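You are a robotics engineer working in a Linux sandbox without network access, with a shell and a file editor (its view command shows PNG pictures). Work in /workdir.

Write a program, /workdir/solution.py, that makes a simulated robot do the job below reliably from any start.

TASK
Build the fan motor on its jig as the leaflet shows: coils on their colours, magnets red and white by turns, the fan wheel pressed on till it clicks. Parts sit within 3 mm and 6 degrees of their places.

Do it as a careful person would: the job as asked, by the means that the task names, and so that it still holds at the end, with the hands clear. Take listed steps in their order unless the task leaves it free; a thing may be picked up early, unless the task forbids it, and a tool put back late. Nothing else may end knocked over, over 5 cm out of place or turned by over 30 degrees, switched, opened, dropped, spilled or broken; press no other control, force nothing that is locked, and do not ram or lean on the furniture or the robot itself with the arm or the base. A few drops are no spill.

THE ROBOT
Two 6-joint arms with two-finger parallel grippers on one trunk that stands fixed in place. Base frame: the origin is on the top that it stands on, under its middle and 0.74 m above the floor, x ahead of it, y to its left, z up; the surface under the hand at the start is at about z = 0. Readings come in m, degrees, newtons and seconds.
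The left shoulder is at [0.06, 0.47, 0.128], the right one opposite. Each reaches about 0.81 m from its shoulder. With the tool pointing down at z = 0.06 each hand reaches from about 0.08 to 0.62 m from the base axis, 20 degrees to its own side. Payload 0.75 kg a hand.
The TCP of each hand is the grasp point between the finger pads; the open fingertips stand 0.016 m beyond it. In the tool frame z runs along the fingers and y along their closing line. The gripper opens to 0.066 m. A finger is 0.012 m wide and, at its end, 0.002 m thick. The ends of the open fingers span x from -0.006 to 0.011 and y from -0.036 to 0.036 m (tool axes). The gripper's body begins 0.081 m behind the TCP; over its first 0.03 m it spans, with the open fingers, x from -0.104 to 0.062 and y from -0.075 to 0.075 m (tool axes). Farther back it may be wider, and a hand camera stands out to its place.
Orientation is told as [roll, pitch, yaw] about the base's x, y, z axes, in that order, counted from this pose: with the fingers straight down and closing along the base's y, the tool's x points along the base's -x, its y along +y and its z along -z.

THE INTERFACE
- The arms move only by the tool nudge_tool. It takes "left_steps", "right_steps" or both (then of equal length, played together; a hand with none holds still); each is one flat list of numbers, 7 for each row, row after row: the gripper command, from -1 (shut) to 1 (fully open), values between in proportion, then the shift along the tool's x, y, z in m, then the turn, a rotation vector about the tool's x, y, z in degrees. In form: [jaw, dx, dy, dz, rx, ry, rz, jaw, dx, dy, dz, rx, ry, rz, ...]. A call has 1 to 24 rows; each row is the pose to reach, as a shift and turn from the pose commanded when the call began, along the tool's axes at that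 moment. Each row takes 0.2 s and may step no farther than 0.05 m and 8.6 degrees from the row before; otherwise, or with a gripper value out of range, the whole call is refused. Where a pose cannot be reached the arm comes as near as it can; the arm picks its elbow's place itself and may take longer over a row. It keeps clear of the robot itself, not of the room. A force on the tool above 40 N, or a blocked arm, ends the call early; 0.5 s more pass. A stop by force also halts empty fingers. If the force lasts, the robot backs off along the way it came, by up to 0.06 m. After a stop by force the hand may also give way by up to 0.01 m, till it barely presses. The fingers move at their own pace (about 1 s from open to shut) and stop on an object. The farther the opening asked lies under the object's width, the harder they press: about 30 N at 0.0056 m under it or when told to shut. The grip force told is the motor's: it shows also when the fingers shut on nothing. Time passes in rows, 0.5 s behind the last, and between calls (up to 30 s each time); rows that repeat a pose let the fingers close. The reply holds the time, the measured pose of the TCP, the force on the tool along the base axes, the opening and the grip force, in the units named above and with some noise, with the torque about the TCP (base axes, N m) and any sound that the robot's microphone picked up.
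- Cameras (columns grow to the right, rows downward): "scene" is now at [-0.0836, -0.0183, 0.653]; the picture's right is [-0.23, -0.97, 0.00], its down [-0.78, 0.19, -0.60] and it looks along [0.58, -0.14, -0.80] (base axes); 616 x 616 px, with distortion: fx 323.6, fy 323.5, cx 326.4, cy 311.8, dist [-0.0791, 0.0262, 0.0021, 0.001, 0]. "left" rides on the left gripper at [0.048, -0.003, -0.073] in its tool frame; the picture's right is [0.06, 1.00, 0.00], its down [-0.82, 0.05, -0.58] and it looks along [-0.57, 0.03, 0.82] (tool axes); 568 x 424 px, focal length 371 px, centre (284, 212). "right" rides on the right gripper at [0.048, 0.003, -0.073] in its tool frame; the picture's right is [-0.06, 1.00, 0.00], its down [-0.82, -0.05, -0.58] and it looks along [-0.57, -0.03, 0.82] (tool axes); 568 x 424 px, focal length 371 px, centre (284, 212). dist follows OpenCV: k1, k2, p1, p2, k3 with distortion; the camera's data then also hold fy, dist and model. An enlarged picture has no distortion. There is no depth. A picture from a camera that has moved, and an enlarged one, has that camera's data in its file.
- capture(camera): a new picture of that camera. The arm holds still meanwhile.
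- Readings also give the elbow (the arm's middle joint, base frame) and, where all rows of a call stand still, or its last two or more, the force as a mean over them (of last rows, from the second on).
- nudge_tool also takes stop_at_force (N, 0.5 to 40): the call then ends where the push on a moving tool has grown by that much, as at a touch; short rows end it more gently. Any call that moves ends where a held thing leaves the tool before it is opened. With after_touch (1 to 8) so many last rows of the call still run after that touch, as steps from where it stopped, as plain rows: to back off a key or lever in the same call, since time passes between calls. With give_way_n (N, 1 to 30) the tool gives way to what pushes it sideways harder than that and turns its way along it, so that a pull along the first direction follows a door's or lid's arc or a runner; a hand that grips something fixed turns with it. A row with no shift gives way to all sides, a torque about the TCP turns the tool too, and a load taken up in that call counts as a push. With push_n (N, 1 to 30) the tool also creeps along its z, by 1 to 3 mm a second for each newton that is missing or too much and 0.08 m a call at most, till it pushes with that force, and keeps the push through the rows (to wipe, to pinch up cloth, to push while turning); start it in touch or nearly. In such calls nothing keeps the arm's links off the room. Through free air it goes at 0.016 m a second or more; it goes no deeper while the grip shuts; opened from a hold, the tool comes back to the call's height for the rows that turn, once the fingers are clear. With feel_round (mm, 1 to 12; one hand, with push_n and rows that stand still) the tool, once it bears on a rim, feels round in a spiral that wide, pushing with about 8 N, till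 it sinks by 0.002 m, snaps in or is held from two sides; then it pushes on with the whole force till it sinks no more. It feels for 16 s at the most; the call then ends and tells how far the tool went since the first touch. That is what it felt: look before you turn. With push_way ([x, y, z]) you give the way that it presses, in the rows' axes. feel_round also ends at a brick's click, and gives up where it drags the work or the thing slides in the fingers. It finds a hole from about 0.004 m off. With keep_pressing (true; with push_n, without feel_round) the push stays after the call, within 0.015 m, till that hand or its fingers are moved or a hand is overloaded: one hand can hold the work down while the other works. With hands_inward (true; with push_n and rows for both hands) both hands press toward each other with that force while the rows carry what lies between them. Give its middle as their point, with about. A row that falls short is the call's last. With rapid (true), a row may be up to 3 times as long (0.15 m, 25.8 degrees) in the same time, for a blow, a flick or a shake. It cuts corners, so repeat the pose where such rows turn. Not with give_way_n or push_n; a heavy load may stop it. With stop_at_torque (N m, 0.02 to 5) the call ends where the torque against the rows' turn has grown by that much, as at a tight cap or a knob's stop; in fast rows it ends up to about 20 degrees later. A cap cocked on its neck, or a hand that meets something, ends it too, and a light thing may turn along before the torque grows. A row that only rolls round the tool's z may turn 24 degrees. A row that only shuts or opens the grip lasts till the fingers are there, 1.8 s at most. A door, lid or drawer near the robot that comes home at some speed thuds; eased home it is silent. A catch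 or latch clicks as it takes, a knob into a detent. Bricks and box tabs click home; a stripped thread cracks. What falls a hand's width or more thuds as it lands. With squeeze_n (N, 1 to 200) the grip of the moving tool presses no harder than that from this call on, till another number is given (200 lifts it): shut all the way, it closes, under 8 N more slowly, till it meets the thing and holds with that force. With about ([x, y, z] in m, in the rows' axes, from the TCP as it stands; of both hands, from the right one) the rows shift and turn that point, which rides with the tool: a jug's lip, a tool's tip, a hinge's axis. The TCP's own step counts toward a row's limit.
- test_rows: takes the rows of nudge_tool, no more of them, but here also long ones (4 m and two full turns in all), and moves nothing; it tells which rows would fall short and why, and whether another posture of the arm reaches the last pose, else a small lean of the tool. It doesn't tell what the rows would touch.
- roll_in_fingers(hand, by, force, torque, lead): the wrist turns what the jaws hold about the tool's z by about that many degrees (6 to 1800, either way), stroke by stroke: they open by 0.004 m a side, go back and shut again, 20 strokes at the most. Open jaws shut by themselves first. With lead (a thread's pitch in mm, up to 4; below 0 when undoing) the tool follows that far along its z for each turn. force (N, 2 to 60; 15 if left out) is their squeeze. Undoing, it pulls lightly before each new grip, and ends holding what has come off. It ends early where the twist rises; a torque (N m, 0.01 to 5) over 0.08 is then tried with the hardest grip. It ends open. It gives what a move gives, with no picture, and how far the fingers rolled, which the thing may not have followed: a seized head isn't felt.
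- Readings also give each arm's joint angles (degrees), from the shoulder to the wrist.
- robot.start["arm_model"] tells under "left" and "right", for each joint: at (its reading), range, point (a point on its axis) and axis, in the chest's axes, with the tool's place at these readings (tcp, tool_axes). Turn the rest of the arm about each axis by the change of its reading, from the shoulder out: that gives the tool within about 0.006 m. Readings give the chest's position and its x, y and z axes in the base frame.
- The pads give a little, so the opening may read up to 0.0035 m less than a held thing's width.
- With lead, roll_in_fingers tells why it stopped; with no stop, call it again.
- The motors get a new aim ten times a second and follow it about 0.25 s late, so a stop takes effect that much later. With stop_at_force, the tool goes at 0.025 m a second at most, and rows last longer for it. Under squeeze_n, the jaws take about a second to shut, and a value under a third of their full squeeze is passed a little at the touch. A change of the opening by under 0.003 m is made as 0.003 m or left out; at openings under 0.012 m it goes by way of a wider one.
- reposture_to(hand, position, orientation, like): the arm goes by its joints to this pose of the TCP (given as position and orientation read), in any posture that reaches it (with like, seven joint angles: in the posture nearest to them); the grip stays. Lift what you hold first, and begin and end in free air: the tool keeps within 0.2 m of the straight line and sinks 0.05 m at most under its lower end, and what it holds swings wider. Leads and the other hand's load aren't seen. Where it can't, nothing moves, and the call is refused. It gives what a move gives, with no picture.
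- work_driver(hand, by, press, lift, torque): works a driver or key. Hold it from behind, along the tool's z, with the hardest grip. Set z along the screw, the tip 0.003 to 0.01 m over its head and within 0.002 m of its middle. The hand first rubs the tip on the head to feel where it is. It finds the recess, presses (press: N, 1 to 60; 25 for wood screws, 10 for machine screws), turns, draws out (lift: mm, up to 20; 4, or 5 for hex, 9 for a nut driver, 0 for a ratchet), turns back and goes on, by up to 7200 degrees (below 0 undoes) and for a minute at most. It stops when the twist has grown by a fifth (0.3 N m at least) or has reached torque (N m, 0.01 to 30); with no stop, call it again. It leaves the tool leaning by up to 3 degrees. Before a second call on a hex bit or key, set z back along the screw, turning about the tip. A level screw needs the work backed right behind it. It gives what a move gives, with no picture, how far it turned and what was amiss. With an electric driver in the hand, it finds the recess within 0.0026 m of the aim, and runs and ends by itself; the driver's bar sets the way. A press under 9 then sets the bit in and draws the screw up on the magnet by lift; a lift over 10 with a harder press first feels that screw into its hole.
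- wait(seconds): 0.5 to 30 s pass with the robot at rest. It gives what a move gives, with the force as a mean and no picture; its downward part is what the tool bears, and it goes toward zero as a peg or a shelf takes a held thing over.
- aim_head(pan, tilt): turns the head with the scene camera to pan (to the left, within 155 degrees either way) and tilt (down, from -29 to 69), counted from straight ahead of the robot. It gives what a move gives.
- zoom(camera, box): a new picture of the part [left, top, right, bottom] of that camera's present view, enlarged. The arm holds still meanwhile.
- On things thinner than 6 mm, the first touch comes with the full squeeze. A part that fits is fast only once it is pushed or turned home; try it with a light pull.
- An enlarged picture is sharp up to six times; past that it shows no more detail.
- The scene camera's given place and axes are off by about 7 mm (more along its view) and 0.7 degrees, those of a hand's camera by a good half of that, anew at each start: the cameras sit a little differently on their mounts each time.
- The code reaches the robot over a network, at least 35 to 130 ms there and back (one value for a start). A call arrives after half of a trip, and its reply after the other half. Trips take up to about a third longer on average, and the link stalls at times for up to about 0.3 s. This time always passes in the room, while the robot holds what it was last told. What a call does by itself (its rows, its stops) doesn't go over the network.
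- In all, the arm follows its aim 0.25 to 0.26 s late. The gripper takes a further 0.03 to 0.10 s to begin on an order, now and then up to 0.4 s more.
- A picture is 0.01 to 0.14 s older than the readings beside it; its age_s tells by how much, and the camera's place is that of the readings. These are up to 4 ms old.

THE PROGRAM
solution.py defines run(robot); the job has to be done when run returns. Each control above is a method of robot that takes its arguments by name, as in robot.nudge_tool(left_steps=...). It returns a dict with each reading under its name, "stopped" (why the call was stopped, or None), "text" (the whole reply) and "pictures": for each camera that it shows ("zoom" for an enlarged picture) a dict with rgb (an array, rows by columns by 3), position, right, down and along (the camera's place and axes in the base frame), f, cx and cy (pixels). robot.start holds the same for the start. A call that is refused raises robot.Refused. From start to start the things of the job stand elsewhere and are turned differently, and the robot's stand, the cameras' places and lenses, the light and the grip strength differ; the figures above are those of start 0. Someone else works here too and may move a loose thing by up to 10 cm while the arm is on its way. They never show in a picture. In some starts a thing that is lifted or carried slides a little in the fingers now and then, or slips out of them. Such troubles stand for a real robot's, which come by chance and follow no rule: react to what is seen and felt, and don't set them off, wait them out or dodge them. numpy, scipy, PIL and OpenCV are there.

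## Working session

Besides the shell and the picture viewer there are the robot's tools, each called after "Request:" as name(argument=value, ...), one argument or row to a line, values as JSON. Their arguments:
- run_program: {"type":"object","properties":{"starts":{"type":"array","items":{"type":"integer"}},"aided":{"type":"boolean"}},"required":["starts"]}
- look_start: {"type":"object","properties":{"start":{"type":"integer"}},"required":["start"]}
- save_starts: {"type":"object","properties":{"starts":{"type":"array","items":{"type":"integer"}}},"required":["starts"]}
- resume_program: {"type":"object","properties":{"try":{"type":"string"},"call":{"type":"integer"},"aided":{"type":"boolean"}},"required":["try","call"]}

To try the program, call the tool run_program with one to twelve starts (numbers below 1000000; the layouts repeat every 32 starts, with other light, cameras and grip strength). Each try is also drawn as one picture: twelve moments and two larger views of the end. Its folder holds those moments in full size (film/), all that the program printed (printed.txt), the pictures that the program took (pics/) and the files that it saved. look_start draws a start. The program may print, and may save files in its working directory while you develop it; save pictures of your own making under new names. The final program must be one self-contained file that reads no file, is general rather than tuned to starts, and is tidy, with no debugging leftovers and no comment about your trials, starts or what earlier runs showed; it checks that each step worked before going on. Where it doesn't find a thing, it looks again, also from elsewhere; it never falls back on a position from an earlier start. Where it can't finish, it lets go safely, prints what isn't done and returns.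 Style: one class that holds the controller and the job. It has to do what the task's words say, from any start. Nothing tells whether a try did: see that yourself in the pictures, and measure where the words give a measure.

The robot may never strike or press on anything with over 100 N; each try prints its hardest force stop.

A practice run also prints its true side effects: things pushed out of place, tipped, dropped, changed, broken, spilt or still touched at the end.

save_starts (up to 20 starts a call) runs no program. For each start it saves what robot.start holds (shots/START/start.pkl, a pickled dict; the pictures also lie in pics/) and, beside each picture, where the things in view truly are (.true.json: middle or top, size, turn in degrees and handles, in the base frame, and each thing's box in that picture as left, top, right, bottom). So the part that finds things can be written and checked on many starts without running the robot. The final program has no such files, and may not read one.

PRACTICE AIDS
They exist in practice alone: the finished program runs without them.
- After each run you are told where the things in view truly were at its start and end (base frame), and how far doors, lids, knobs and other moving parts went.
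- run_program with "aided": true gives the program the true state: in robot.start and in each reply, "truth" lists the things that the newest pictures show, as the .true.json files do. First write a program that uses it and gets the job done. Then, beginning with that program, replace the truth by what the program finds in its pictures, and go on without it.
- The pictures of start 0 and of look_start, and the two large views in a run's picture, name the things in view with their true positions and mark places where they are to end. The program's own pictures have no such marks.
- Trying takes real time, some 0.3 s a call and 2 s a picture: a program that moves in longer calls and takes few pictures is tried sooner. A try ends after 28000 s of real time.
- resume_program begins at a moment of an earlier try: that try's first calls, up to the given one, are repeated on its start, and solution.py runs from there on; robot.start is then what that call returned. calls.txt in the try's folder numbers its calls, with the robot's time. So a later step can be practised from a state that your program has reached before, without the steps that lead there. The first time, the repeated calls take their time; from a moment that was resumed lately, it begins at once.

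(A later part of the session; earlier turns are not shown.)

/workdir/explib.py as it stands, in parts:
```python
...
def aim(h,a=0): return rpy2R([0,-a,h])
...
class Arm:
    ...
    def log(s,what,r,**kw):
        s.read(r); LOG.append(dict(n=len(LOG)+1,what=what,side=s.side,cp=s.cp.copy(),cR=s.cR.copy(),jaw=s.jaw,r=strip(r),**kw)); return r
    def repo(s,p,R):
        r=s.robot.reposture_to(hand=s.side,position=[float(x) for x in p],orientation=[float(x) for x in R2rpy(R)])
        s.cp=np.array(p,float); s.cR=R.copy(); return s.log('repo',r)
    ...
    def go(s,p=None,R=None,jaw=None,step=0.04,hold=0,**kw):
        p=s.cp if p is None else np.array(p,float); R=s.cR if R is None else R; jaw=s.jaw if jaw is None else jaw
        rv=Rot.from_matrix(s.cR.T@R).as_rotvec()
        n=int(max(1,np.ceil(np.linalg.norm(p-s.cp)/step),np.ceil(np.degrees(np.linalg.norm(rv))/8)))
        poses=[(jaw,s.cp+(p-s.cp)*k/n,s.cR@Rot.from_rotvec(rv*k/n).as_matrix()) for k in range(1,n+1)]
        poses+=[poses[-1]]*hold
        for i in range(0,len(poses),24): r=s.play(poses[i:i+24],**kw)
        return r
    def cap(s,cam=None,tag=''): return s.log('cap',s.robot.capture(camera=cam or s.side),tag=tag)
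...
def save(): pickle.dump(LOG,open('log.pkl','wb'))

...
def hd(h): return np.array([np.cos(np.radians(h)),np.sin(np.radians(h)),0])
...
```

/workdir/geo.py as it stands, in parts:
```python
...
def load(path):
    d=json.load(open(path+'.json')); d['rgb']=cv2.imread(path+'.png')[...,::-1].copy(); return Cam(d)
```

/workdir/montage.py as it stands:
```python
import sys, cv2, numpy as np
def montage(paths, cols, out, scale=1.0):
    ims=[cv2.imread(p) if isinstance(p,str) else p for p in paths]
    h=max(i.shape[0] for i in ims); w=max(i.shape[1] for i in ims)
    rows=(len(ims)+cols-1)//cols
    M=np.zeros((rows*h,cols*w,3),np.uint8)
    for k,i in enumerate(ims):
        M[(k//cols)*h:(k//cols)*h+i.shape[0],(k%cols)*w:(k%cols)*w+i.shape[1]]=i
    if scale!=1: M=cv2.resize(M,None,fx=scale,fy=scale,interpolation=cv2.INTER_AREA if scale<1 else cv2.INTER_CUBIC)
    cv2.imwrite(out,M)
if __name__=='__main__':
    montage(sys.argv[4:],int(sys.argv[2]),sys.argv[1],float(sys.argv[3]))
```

View /workdir/tmp/m.png

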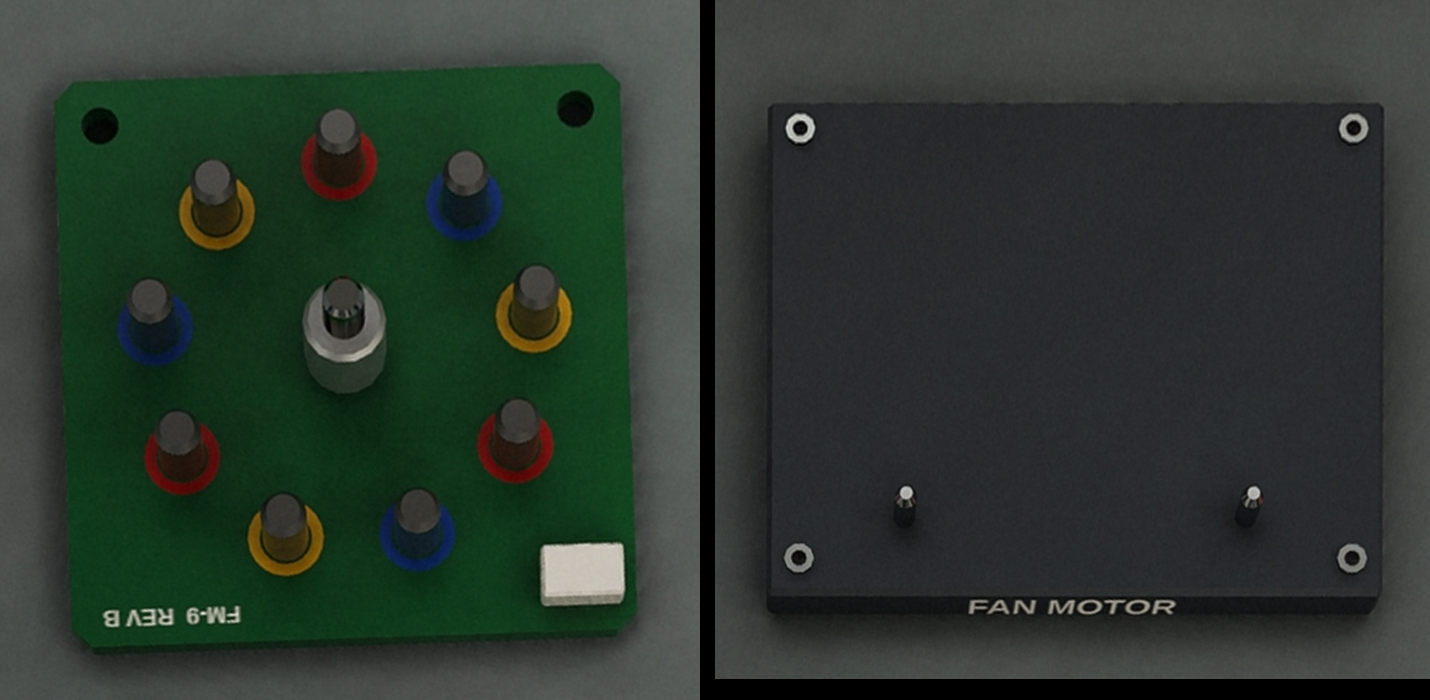

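```bash
cd /workdir; cat > vis.py <<'EOF'
import numpy as np, cv2
from types import SimpleNamespace as NS
from scipy.spatial.transform import Rotation as Rot

def pose(p=(0,0,0), R=np.eye(3)):
    T=np.eye(4); T[:3,:3]=R; T[:3,3]=p; return T
def rotz(deg): return Rot.from_euler('z',deg,degrees=True).as_matrix()
def apply(T,P): return np.asarray(P,float)@T[:3,:3].T+T[:3,3]
inv=np.linalg.inv
def camera(pic):
    u,_,vt=np.linalg.svd(np.array([pic['right'],pic['down'],pic['along']],float).T)
    img=cv2.GaussianBlur(pic['rgb'].astype(np.float32),(0,0),0.7)
    return NS(T=pose(pic['position'],u@vt),f=float(pic['f']),c=np.array([pic['cx'],pic['cy']],float)-0.5,img=img,rgb=pic['rgb'],blind=None)
def project(cam,P):
    q=apply(inv(cam.T),P); return cam.c+cam.f*q[...,:2]/np.maximum(q[...,2:],1e-3)
def backproject(cam,uv,z):
    uv=np.asarray(uv,float); n=(uv-cam.c)/cam.f
    d=np.concatenate([n,np.ones(n.shape[:-1]+(1,))],-1)@cam.T[:3,:3].T
    return cam.T[:3,3]+d*((z-cam.T[2,3])/d[...,2:])
CUE=dict(green=(-.5,1,-.5),red=(1,-.5,-.5),yellow=(.5,.5,-1),blue=(-.5,-.5,1),white=(.33,.34,.33),dark=(-.33,-.34,-.33),orange=(1,0,-1),any=(0,0,0),
         red_ring=(.7,-.7,0),yellow_ring=(.7,0,-.7),blue_ring=(0,-.7,.7),grey=(.5,-1,.5))
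# an edge row: point(3) tangent(3) inward(3) cue(3) facing(1) weight(1)
def circle(r,z,cue,at=(0,0),n=48,side=0,w=1.0):
    a=(np.arange(n)+.5)*2*np.pi/n; o=np.c_[np.cos(a),np.sin(a),np.zeros(n)]
    return np.c_[r*o+[at[0],at[1],z],-o[:,1],o[:,0],o[:,2],-o,np.tile(CUE[cue]+(side,w),(n,1))]
def square(hx,hy,z,cue,margin,n=24,side=0,w=1.0):
    out=[]
    for o,t,d,l in (((1,0,0),(0,1,0),hx,hy),((-1,0,0),(0,1,0),hx,hy),((0,1,0),(1,0,0),hy,hx),((0,-1,0),(1,0,0),hy,hx)):
        o=np.array(o,float); s=np.linspace(margin-l,l-margin,n)[:,None]
        out.append(np.c_[o*d+s*t+[0,0,z],np.tile(np.r_[t,-o,CUE[cue],side,w],(n,1))])
    return np.vstack(out)
def hidden(P,eye,solids):
    """solids: rows x,y,r,z0,z1"""
    out=np.zeros(len(P),bool); d=eye-P; a=np.maximum((d[:,:2]**2).sum(1),1e-12)
    dz=np.where(np.abs(d[:,2])<1e-9,1e-9,d[:,2])
    for x,y,r,z0,z1 in solids:
        t0=(z0-P[:,2])/dz; t1=(z1-P[:,2])/dz
        lo=np.maximum(np.minimum(t0,t1),0); hi=np.minimum(np.maximum(t0,t1),1)
        m=P[:,:2]-(x,y); t=np.clip(-(m*d[:,:2]).sum(1)/a,lo,np.maximum(hi,lo))
        out|=(hi>lo+1e-3)&(((m+t[:,None]*d[:,:2])**2).sum(1)<r*r)
    return out
def visible(cam,model,T,others=()):
    E=model.edges; eye=apply(inv(T),cam.T[:3,3])
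    d=eye-E[:,:3]; facing=-(d*E[:,6:9]).sum(1)/np.linalg.norm(d,axis=1)
    ok=(E[:,12]==0)|(E[:,12]*facing>0.03)
    ok&=~hidden(E[:,:3],eye,model.solids)
    P=apply(T,E[:,:3])
    for To,solids in others:
        Ti=inv(To); ok&=~hidden(apply(Ti,P),apply(Ti,cam.T[:3,3]),solids)
    uv=project(cam,P); h,w=cam.img.shape[:2]
    ok&=(uv[:,0]>3)&(uv[:,0]<w-4)&(uv[:,1]>3)&(uv[:,1]<h-4)
    if cam.blind is not None:
        i=np.clip(np.round(uv).astype(int),0,(w-1,h-1)); ok&=cam.blind[i[:,1],i[:,0]]==0
    return ok
def normals(cam,E,T):
    P=apply(T,E[:,:3]); uv=project(cam,P); R=T[:3,:3]
    t=project(cam,P+1e-4*E[:,3:6]@R.T)-uv; t/=np.linalg.norm(t,axis=1,keepdims=True)+1e-12
    n=np.c_[-t[:,1],t[:,0]]
    n*=np.where(((project(cam,P+1e-4*E[:,6:9]@R.T)-uv)*n).sum(1)<0,-1,1)[:,None]
    return uv,t,n
def find_edges(cam,E,T,reach):
    uv,t,n=normals(cam,E,T)
    s=np.arange(-reach-1.5,reach+1.51,0.5)
    prof=0
    for k in (-1.5,0,1.5):
        m=(uv[:,None]+s[None,:,None]*n[:,None]+k*t[:,None]).astype(np.float32)
        prof=prof+cv2.remap(cam.img,m[...,0],m[...,1],cv2.INTER_LINEAR,borderMode=cv2.BORDER_REPLICATE)/3
    g=(prof[:,4:]-prof[:,:-4])/2; s=s[2:-2]
    resp=np.where(np.abs(E[:,9:12]).sum(1)[:,None]>0,(g*E[:,None,9:12]).sum(2),np.linalg.norm(g,axis=2)/1.73)
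    peak=(resp[:,1:-1]>=resp[:,:-2])&(resp[:,1:-1]>resp[:,2:])
    score=np.where(peak,resp[:,1:-1]*np.exp(-0.5*(s[1:-1]/(0.8*reach))**2),-1)
    k=score.argmax(1)+1; i=np.arange(len(E))
    a,b,c=resp[i,k-1],resp[i,k],resp[i,k+1]
    off=s[k]+0.25*(a-c)/np.minimum(a-2*b+c,-1e-6)
    b=np.where(score.max(1)>0,b,0)
    return uv+np.where(b>0,off,0)[:,None]*n,n,b*b/(b*b+2.0**2)
def fit(cams,model,T0,sig,others=(),reaches=(8,5,3,2),start=None):
    T=(T0 if start is None else start).copy(); prior=np.diag(1/np.r_[sig[:3],np.radians(sig[3:])]**2)
    for reach in reaches:
        obs=[]
        for cam in cams:
            E=model.edges[visible(cam,model,T,others)]
            if len(E): obs.append((cam,E)+find_edges(cam,E,T,reach))
        for it in range(4):
            H=prior.copy(); g=-prior@np.r_[T[:3,3]-T0[:3,3],Rot.from_matrix(T[:3,:3]@T0[:3,:3].T).as_rotvec()]
            good=total=0
            for cam,E,hit,n,w in obs:
                P=apply(T,E[:,:3]); q=apply(inv(cam.T),P)
                r=((hit-project(cam,P))*n).sum(1)
                Jt=(np.c_[n,-(n*q[:,:2]).sum(1)/q[:,2]]*cam.f/q[:,2:])@cam.T[:3,:3].T
                J=np.c_[Jt,np.cross(P-T[:3,3],Jt)]
                scale=max(0.5,reach*0.5**(it+1))
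                ww=E[:,13]*w/(1+(r/scale)**2)/max(1.0,reach/3)
                H+=J.T@(J*ww[:,None]); g+=J.T@(ww*r)
                good+=((np.abs(r)<1.0)*w*E[:,13]).sum(); total+=E[:,13].sum()
            d=np.linalg.solve(H,g)
            T[:3,3]+=d[:3]; T[:3,:3]=Rot.from_rotvec(d[3:]).as_matrix()@T[:3,:3]
    return NS(T=T,score=good/max(total,1e-9),count=good,cov=inv(H),obs=obs)
def search(cam,model,T,span,others=(),step=2):
    """best shift in the picture (pixels), turned into a shift of the thing"""
    E=model.edges[visible(cam,model,T,others)]
    if len(E)<8: return T,0
    uv,t,n=normals(cam,E,T)
    if not hasattr(cam,'grad'):
        b=cv2.GaussianBlur(cam.img,(0,0),1.3)
        cam.grad=np.stack([cv2.Sobel(b,cv2.CV_32F,1,0)/8,cv2.Sobel(b,cv2.CV_32F,0,1)/8],-1)
        if cam.blind is not None: cam.grad[cam.blind>0]=0
    G=np.pad(cam.grad,((span+1,span+1),(span+1,span+1),(0,0),(0,0)))
    acc=0
    for (u,v),nn,e in zip(np.round(uv).astype(int),n.astype(np.float32),E):
        g=G[v+1:v+2*span+2:step,u+1:u+2*span+2:step]@nn
        x=g@e[9:12].astype(np.float32) if e[9:12].any() else np.abs(g).mean(-1)
        acc=acc+e[13]*x/(np.abs(x)+2.0)
    j,i=np.unravel_index(acc.argmax(),acc.shape); shift=np.array([i,j])*step-span
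    mid=apply(T,E[:,:3]).mean(0); q=apply(inv(cam.T),mid)
    T=T.copy(); T[:3,3]+=cam.T[:3,:2]@shift*q[2]/cam.f
    return T,acc.max()/E[:,13].sum()
def draw(cam,res,scale=1,img=None):
    im=cv2.resize(cam.rgb[...,::-1],None,fx=scale,fy=scale,interpolation=cv2.INTER_CUBIC) if img is None else img
    im=np.ascontiguousarray(im)
    for c,E,hit,n,w in res.obs:
        if c is not cam: continue
        uv=project(cam,apply(res.T,E[:,:3])); r=((hit-uv)*n).sum(1)
        for p,ri,wi in zip(uv,r,w):
            cv2.circle(im,tuple(int(x) for x in np.round(((p+.5)*scale-.5)*4)),3,(0,255,0) if abs(ri)<1 and wi>.3 else (255,0,255),-1,cv2.LINE_AA,2)
    return im
EOF
cat > calib.py <<'EOF'
from vis import *
import pickle
from scipy.optimize import least_squares
from montage import montage
COL=['red','yellow','blue']
def board(p):
    pegs=[p['Rp']*np.array([np.cos(a),np.sin(a)]) for a in np.radians(180+40*np.arange(9))]
    t=p['t']
    E=[square(.056,.056,t,'green',.007,side=-1),square(.056,.056,0,'green',.007,side=1)]
    for k,c in enumerate(pegs):
        E.append(circle(p['ring'],t+.0001,COL[k%3]+'_ring',c,24))
        E.append(circle(p['pegtop'],p['pegh'],'any',c,12,w=.5))
    for y in (-1,1): E.append(circle(p['hole'],t,'dark',(-p['hx'],y*p['hy']),16))
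    E.append(circle(p['boss'],p['bossh'],'any',n=24,w=.5)); E.append(circle(p['sh'],p['shh'],'any',n=12,w=.5))
    S=[(c[0],c[1],.0052,t,p['pegh']-.001) for c in pegs]+[(0,0,.0078,t,p['bossh']-.001),(0,0,.0045,t,p['shh']-.001),(.045,.045,.011,t,t+.008)]
    return NS(edges=np.vstack(E),solids=S)
def blind(cam):
    m=(cam.img.max(2)<30)&(cam.img.max(2)-cam.img.min(2)<8)
    m=cv2.morphologyEx(m.astype(np.uint8),cv2.MORPH_OPEN,np.ones((25,25),np.uint8))
    cam.blind=cv2.dilate(m,np.ones((13,13),np.uint8))
def calibrate(make,p,free,cams,Ts,rounds=4,sig=(.02,.02,.02,5,5,5),wt=0.0):
    T0s=[T.copy() for T in Ts]
    for rd in range(rounds):
        m=make(p); obs=[]
        for i,c in enumerate(cams):
            Ts[i]=fit([c],m,Ts[i],sig,reaches=(5,3)).T
            v=visible(c,m,Ts[i]); obs.append((v,)+find_edges(c,m.edges[v],Ts[i],5 if rd<2 else 3))
        def res(x):
            q=dict(p); q.update({k:p[k]+x[j]*1e-3 for j,k in enumerate(free)}); m=make(q); out=[]
            for i,c in enumerate(cams):
                d=x[len(free)+6*i:][:6]; T=pose(Ts[i][:3,3]+d[:3]*1e-3,Rot.from_rotvec(d[3:]*.01).as_matrix()@Ts[i][:3,:3])
                v,hit,n,w=obs[i]; out.append(((hit-project(c,apply(T,m.edges[v,:3])))*n).sum(1)*np.sqrt(w))
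                out.append(d*0.05)
            return np.concatenate(out+[x[:len(free)]*.05])
        s=least_squares(res,np.zeros(len(free)+6*len(cams)),loss='cauchy',f_scale=.5,max_nfev=15)
        for j,k in enumerate(free): p[k]+=s.x[j]*1e-3
        for i in range(len(cams)):
            d=s.x[len(free)+6*i:][:6]; Ts[i]=pose(Ts[i][:3,3]+d[:3]*1e-3,Rot.from_rotvec(d[3:]*.01).as_matrix()@Ts[i][:3,:3])
    print({k:round(float(v)*1000,2) for k,v in p.items()},'median',np.median(np.abs(s.fun)))
    return p,Ts
def pics(L,tag,kinds=('zoom',)):
    out=[]
    for e in L:
        if e.get('tag')==tag and e['what'] in kinds:
            c=camera(list(e['r']['pictures'].values())[0]); blind(c); out.append(c)
    return out
def lock(c,m,T,span=60,sig=(.01,.01,.01,4,4,4),yaws=(0,)):
    best=None
    for y in yaws:
        T1=T@pose(R=rotz(y)); T1,s=search(c,m,T1,span)
        r=fit([c],m,T1,sig,reaches=(14,10,8,5,3,2))
        if best is None or r.score>best.score: best=r
    return best
if __name__=='__main__':
    L=pickle.load(open('runs/006_start0/log.pkl','rb'))
    p=dict(Rp=.038,t=.005,ring=.0075,pegtop=.0033,pegh=.019,hole=.0036,hx=.047,hy=.047,boss=.0078,bossh=.022,sh=.003,shh=.034)
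    cams=pics(L,'board'); Tt=pose([.17,-.012,0],rotz(182))
    Ts=[lock(c,board(p),Tt).T for c in cams]
    p,Ts=calibrate(board,p,list(p),cams,Ts,5)
    ims=[]
    for c,T in zip(cams,Ts):
        r=fit([c],board(p),T,(.01,.01,.01,4,4,4),reaches=(3,2)); ims.append(draw(c,r))
        Tc=Tt@inv(r.T)@c.T
        print(round(r.score,2),np.round((r.T[:3,3]-Tt[:3,3])*1000,1),np.round(Rot.from_matrix(r.T[:3,:3]@Tt[:3,:3].T).as_rotvec(degrees=True),2),'cam err',np.round((Tc[:3,3]-c.T[:3,3])*1000,1))
    montage(ims[1:5],2,'tmp/m.png')
EOF
rm -f tmp/m.png; time python3 calib.py
```

```text
{'Rp': 38.15, 't': 5.0, 'ring': 7.51, 'pegtop': 3.3, 'pegh': 20.5, 'hole': 3.56, 'hx': 47.11, 'hy': 47.14, 'boss': 7.94, 'bossh': 21.89, 'sh': 2.98, 'shh': 34.57} median 0.08339709036279691
0.95 [ 4.9 12.8 -1.6] [ 2.07  0.01 -0.79] cam err [-5.6 -6.7 -0.3]
0.94 [ 4.8 12.6 -0.4] [ 2.04  0.08 -0.8 ] cam err [-5.5 -6.8 -0.9]
0.96 [ 4.5 12.9 -5.3] [ 2.13 -0.08 -0.8 ] cam err [-5.6 -7.   1.5]
0.93 [  4.4  11.7 -10.4] [ 2.16 -0.27 -0.69] cam err [-5.9 -6.5  3.7]
0.96 [ 5.3 12.1 -3.3] [ 2.11 -0.33 -0.54] cam err [-4.9 -6.3  1.7]
0.95 [ 4.5 12.8 -3.4] [ 1.86  0.09 -1.04] cam err [-6.2 -6.5  1. ]
0.95 [ 3.6 12.1  0.6] [ 1.99  0.22 -0.84] cam err [-4.5 -6.3 -1.2]
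real	0m5.396s
user	0m7.029s
sys	0m0.288s
```

View /workdir/tmp/m.png

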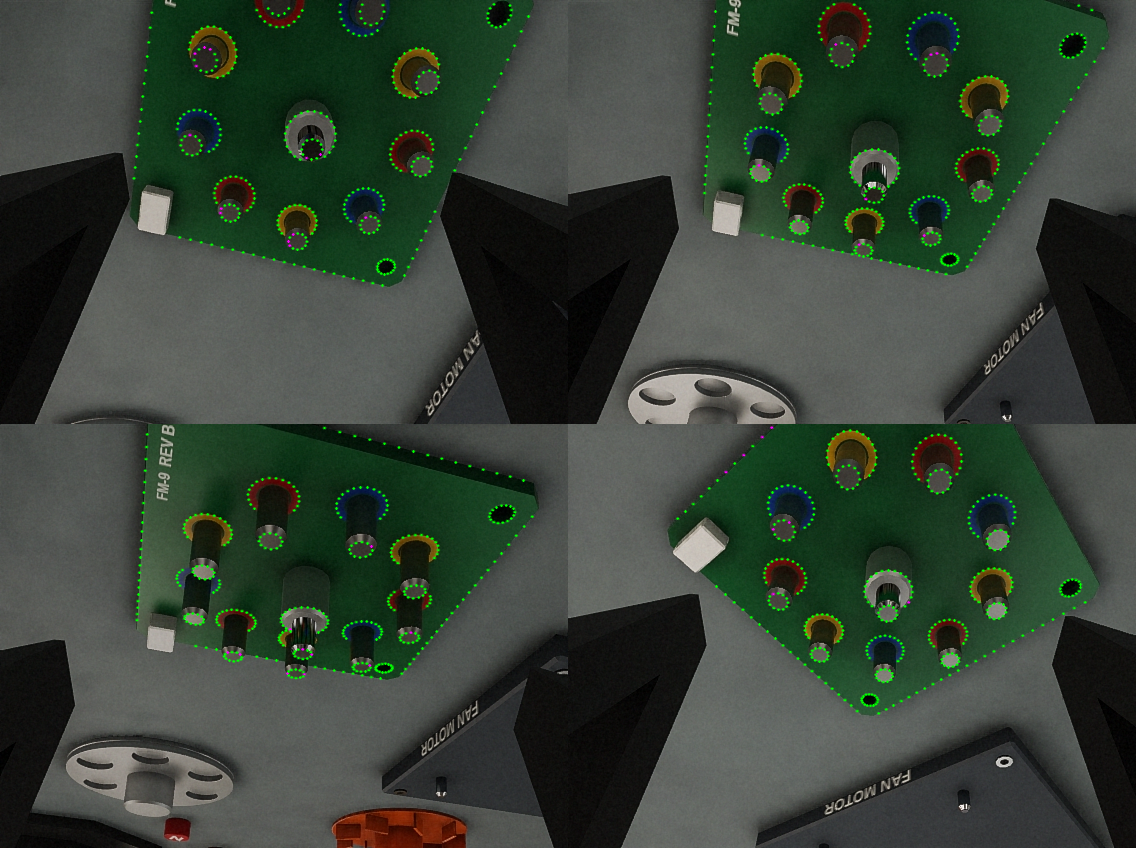

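```bash
cd /workdir; cat > calib2.py <<'EOF'
from calib import *
L=pickle.load(open('runs/006_start0/log.pkl','rb'))
seen={}
for e in L:
    for t in e['r'].get('truth',[]): seen[t['name']]=t
for k in seen:
    if 'coil' not in k: print(seen[k])
def rotor(p):
    E=[circle(p['R'],p['t'],'white',n=72,side=-1),circle(p['R'],p['t'],'any',n=72,side=1,w=.5),circle(p['hub'],p['h'],'any',n=32),circle(p['hub2'],p['h2'],'any',n=32,side=1,w=.5)]
    for a in np.radians(60*np.arange(6)):
        E.append(circle(p['pr'],p['t'],'dark',p['Rp']*np.array([np.cos(a),np.sin(a)]),24))
    return NS(edges=np.vstack(E),solids=[(0,0,.0155,p['t'],p['h2']-.001)])
def fan(p):
    E=[circle(p['R'],p['t'],'orange',n=90,side=-1),circle(p['R'],0,'orange',n=90,side=1),circle(p['hub'],p['h'],'any',n=40),circle(p['hub2'],p['h2'],'any',n=40,w=.5)]
    return NS(edges=np.vstack(E),solids=[(0,0,.0175,p['t'],p['h2']-.001)])
def jig(p):
    E=[square(p['hx'],p['hy'],p['t'],'dark',.005,side=-1),square(p['hx'],p['hy'],0,'dark',.005,side=1),square(p['hx'],p['hy'],p['t'],'any',.005,side=1,w=.3)]
    for x in(-1,1):
        for y in(-1,1):
            E+= [circle(p['sr'],p['sz'],'any',(x*p['sx'],y*p['sy']),12),circle(p['si'],p['sz'],'dark',(x*p['sx'],y*p['sy']),8)]
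        E.append(circle(p['pr'],p['ph'],'any',(-p['px'],x*.047),10))
    return NS(edges=np.vstack(E),solids=[])
def coil(p):
    E=[circle(p['R'],p['h'],'blue',n=48),circle(p['r'],p['h'],'dark',n=24),circle(p['R'],0,'blue',n=48,side=1),circle(p['R'],p['f'],'blue',n=48,side=1)]
    E[2][:,6:9]*=1
    return NS(edges=np.vstack(E),solids=[])
def bearing(p):
    E=[circle(p['a'],p['h'],'dark',n=48),circle(p['b'],p['h'],'white',n=32),circle(p['c'],p['h'],'dark',n=24),circle(p['R'],p['h']-.0006,'any',n=48),circle(p['R'],0,'any',n=48,side=1)]
    return NS(edges=np.vstack(E),solids=[])
def magnet(p):
    E=[circle(p['r'],p['h'],'white',n=48,side=1),circle(p['r'],p['h'],'white',n=48,side=-1),circle(p['R'],p['b'],'white',n=48,side=1)]
    return NS(edges=np.vstack(E),solids=[])
ims=[]
for tag,make,p,fixed,Tt,yaws,span in [
 ('rotor',rotor,dict(R=.0525,t=.008,hub=.013,h=.027,hub2=.0145,h2=.025,Rp=.038,pr=.011),['R'],pose([.136,-.235,0]),range(0,60,10),60),
 ('fan',fan,dict(R=.0525,t=.003,hub=.016,h=.026,hub2=.018,h2=.024),['R'],pose([.33,-.285,0]),[0],60),
 ('jig',jig,dict(hx=.068,hy=.085,t=.01,sr=.004,si=.002,sz=.0105,sx=.06,sy=.077,pr=.0018,ph=.02,px=.047),[],pose([.341,-.104,0]),[0],50),
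 ('blue coil',coil,dict(R=.0103,h=.016,r=.005,f=.0145),['h'],pose([.307,.183,0]),[0],130),
 ('double row bearing',bearing,dict(R=.011,h=.012,a=.0095,b=.006,c=.0045),['R'],pose([.349,.29,0]),[0],130),
 ('magnet',magnet,dict(R=.01,r=.0095,h=.014,b=.0003),['R'],pose([.277,-.397,0]),[0],130)]:
    cams=pics(L,tag)
    if tag=='jig': cams[-1].blind=None
    small=span>100
    Ts=[lock(c,make(p),Tt,span,yaws=yaws,sig=(.01,.01,.01,2,2,4)).T for c in cams]
    print(tag); p,Ts=calibrate(make,p,[k for k in p if k not in fixed],cams,Ts,5,sig=(.02,.02,.02,1,1,5))
    for c,T in list(zip(cams,Ts)):
        r=fit([c],make(p),T,(.01,.01,.01,4,4,4),reaches=(3,2))
        print('  ',round(r.score,2),np.round((r.T[:3,3]-Tt[:3,3])*1000,1),np.round(Rot.from_matrix(r.T[:3,:3]).as_euler('xyz',degrees=True),2))
        if c is cams[1 if small else 2]: ims.append(draw(c,r))
montage(ims,3,'tmp/m.png',0.85)
EOF
rm -f tmp/m.png; time python3 calib2.py
```

```text
{'name': 'stator board', 'centre': [0.17, -0.012, 0.017], 'size': [0.112, 0.112, 0.034], 'yaw': 92.0, 'tilt': 0, 'foot_top_z': [0.0, 0.035]}
{'name': 'double row bearing', 'centre': [0.349, 0.29, 0.006], 'size': [0.022, 0.021, 0.012], 'yaw': 116.0, 'tilt': 0, 'foot_top_z': [0.0, 0.012]}
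{'name': 'rotor disc', 'centre': [0.136, -0.235, 0.014], 'size': [0.104, 0.105, 0.027], 'yaw': 36.0, 'tilt': 0, 'foot_top_z': [0.0, 0.027]}
{'name': 'red magnet', 'centre': [0.21, -0.417, 0.007], 'size': [0.02, 0.02, 0.014], 'yaw': -76.0, 'tilt': 0, 'foot_top_z': [0.0, 0.014]}
{'name': 'white magnet', 'centre': [0.277, -0.397, 0.007], 'size': [0.02, 0.02, 0.014], 'yaw': -77.0, 'tilt': 0, 'foot_top_z': [0.0, 0.014]}
rotor
{'R': 52.5, 't': 7.4, 'hub': 13.82, 'h': 27.96, 'hub2': 15.18, 'h2': 26.39, 'Rp': 38.39, 'pr': 10.64} median 0.15518268419822137
   0.91 [-1.8  6.6 -9.5] [ 1.08 -0.64 33.91]
   0.91 [-1.5  9.1 -6.2] [ 1.62 -0.08 34.15]
   0.89 [-5.1  4.9 -9.1] [ 1.3   1.43 35.04]
fan
{'R': 52.5, 't': 1.69, 'hub': 16.65, 'h': 24.54, 'hub2': 18.68, 'h2': 22.46} median 0.09939331871403358
   0.81 [ 2.2  3.7 -8.9] [ 1.02 -0.7  -0.33]
   0.83 [ 5.1  5.3 -5.2] [ 1.49 -0.45  0.07]
   0.75 [ 7.3  5.9 -0.1] [ 1.99 -0.71 11.77]
jig
{'hx': 68.2, 'hy': 85.08, 't': 8.89, 'sr': 3.92, 'si': 1.92, 'sz': 11.65, 'sx': 59.11, 'sy': 76.03, 'pr': 1.68, 'ph': 21.46, 'px': 47.14} median 0.19283596344149234
   0.87 [-0.   9.4 -5.4] [ 1.19 -0.45 -1.59]
   0.53 [-2.3  8.8 -0.1] [ 3.21 -2.11 -0.28]
   0.61 [-4.4  8.8  3.8] [ 1.25 -0.59 -2.23]
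   0.93 [-4.6  4.3  9.5] [-0.29  0.02 -0.21]
blue coil
{'R': 11.15, 'h': 16.0, 'r': 5.24, 'f': 14.92} median 0.15674534505271104
   0.91 [ 2.1  9.2 -9.6] [ 1.49  0.73 -0.08]
   0.88 [  4.9   5.1 -16. ] [1.68 0.7  0.75]
   0.9 [  8.   -0.6 -20.2] [ 1.700e+00 -1.000e-02  1.371e+01]
double row bearing
{'R': 11.0, 'h': 11.63, 'a': 9.73, 'b': 5.77, 'c': 4.73} median 0.18664658805750406
   0.59 [-2.1  7.6 -7.2] [3.44 5.42 0.7 ]
   0.87 [-2.4  7.7 -5.9] [ 1.59  1.15 -1.17]
   0.76 [  0.1   8.4 -10.7] [ 2.    1.24 -5.5 ]
magnet
{'R': 10.0, 'r': 9.99, 'h': 12.55, 'b': -0.01} median 0.07179129599948064
   0.96 [ 2.2  2.2 -6.4] [ 0.81 -0.91 -0.01]
   0.96 [ 4.5  2.7 -3.1] [ 1.42 -0.8  -0.94]
   0.98 [ 3.2  4.5 -0.4] [ 2.   -0.59  4.89]
real	0m9.610s
user	0m13.664s
sys	0m0.189s
```

View /workdir/tmp/m.png

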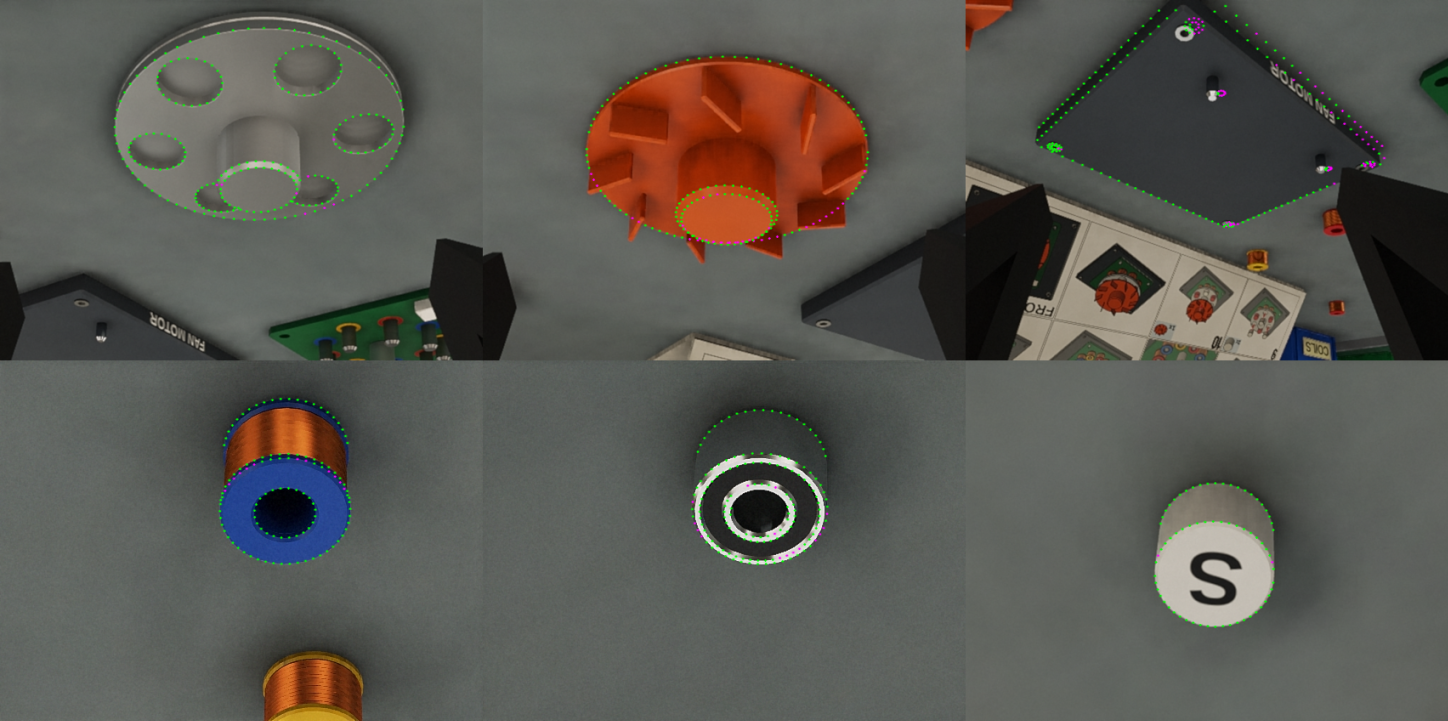

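```bash
cd /workdir; cat > e3.py <<'EOF'
def find(r,name,k=0):
    return np.array([t for t in r['truth'] if t['name']==name][k]['centre'])
def run(robot):
    L=Arm(robot,'left'); Rr=Arm(robot,'right'); s=robot.start
    Rr.repo([0.33,-0.47,0.25],aim(0))
    B=find(s,'stator board')
    for A,a,sy in ((L,8,.47),(Rr,25,-.47)):
        h=np.degrees(np.arctan2(B[1]-sy,B[0]-0.06)); d=hd(h); n=hd(h+90)
        A.go([B[0],B[1],0.16]-0.06*d,aim(h,a))
        A.go([B[0],B[1],0.08]-0.03*d,aim(h,a)); r=A.cap(); B=find(r,'stator board')
        P=np.array([B[0],B[1],0.08])-0.01*d
        A.go(P); A.cap(tag='b')
        for ax in (n,d,np.array([0,0,1.])):
            for k in (2,4,6,8,6,4,2,0,-2,-4,0):
                A.go(P+ax*k*1e-3); A.cap(tag='b')
        A.log('wait',robot.wait(seconds=3)); A.cap(tag='b')
        A.go([0.33,sy,0.25],aim(0))
    save()
EOF
cat explib.py e3.py > solution.py
```

```text
(no output)
```

Request:
run_program(
  starts=[4],
  aided=true,
)

```text
start 4: the program ran to its end; ended at 87 s after 149 calls; force stops 0; side effects: none; picture: runs/007_start4/film.png
truly, at the start (base frame, m): stator board middle [0.373, 0.06, 0.017], turned -59.0 degrees; red coil middle [0.195, 0.129, 0.008], turned -2.0 degrees; yellow coil middle [0.2, 0.198, 0.008], turned -127.0 degrees; blue coil middle [0.286, 0.211, 0.008], turned 121.0 degrees; red coil middle [0.371, 0.208, 0.008], turned -22.0 degrees; yellow coil middle [0.369, 0.268, 0.008], turned -15.0 degrees; blue coil middle [0.19, 0.254, 0.008], turned -79.0 degrees; red coil middle [0.463, 0.3, 0.008], turned -20.0 degrees; yellow coil middle [0.116, 0.258, 0.008], turned -116.0 degrees; blue coil middle [0.325, 0.312, 0.008], turned -123.0 degrees; double row bearing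 middle [0.196, -0.021, 0.006], turned -19.0 degrees; rotor disc middle [0.528, -0.406, 0.014], turned 92.0 degrees; red magnet middle [0.179, -0.351, 0.007], turned -53.0 degrees; white magnet middle [0.31, -0.497, 0.007], turned -119.0 degrees; red magnet middle [0.273, -0.439, 0.007], turned -78.0 degrees; white magnet middle [0.323, -0.554, 0.007], turned 29.0 degrees
truly, at the end (base frame, m): stator board middle [0.373, 0.06, 0.017], turned -59.0 degrees; red coil middle [0.195, 0.129, 0.008], turned -2.0 degrees; yellow coil middle [0.2, 0.198, 0.008], turned -127.0 degrees; blue coil middle [0.286, 0.211, 0.008], turned 121.0 degrees; red coil middle [0.371, 0.208, 0.008], turned -22.0 degrees; yellow coil middle [0.369, 0.268, 0.008], turned -15.0 degrees; blue coil middle [0.19, 0.254, 0.008], turned -79.0 degrees; red coil middle [0.463, 0.3, 0.008], turned -20.0 degrees; yellow coil middle [0.116, 0.258, 0.008], turned -116.0 degrees; blue coil middle [0.325, 0.312, 0.008], turned -123.0 degrees; double row bearing middle [0.196, -0.021, 0.006], turned -19.0 degrees; rotor disc middle [0.528, -0.406, 0.014], turned 92.0 degrees; red magnet middle [0.179, -0.351, 0.007], turned -53.0 degrees; white magnet middle [0.31, -0.497, 0.007], turned -119.0 degrees; red magnet middle [0.273, -0.439, 0.007], turned -78.0 degrees; white magnet middle [0.323, -0.554, 0.007], turned 29.0 degrees
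```

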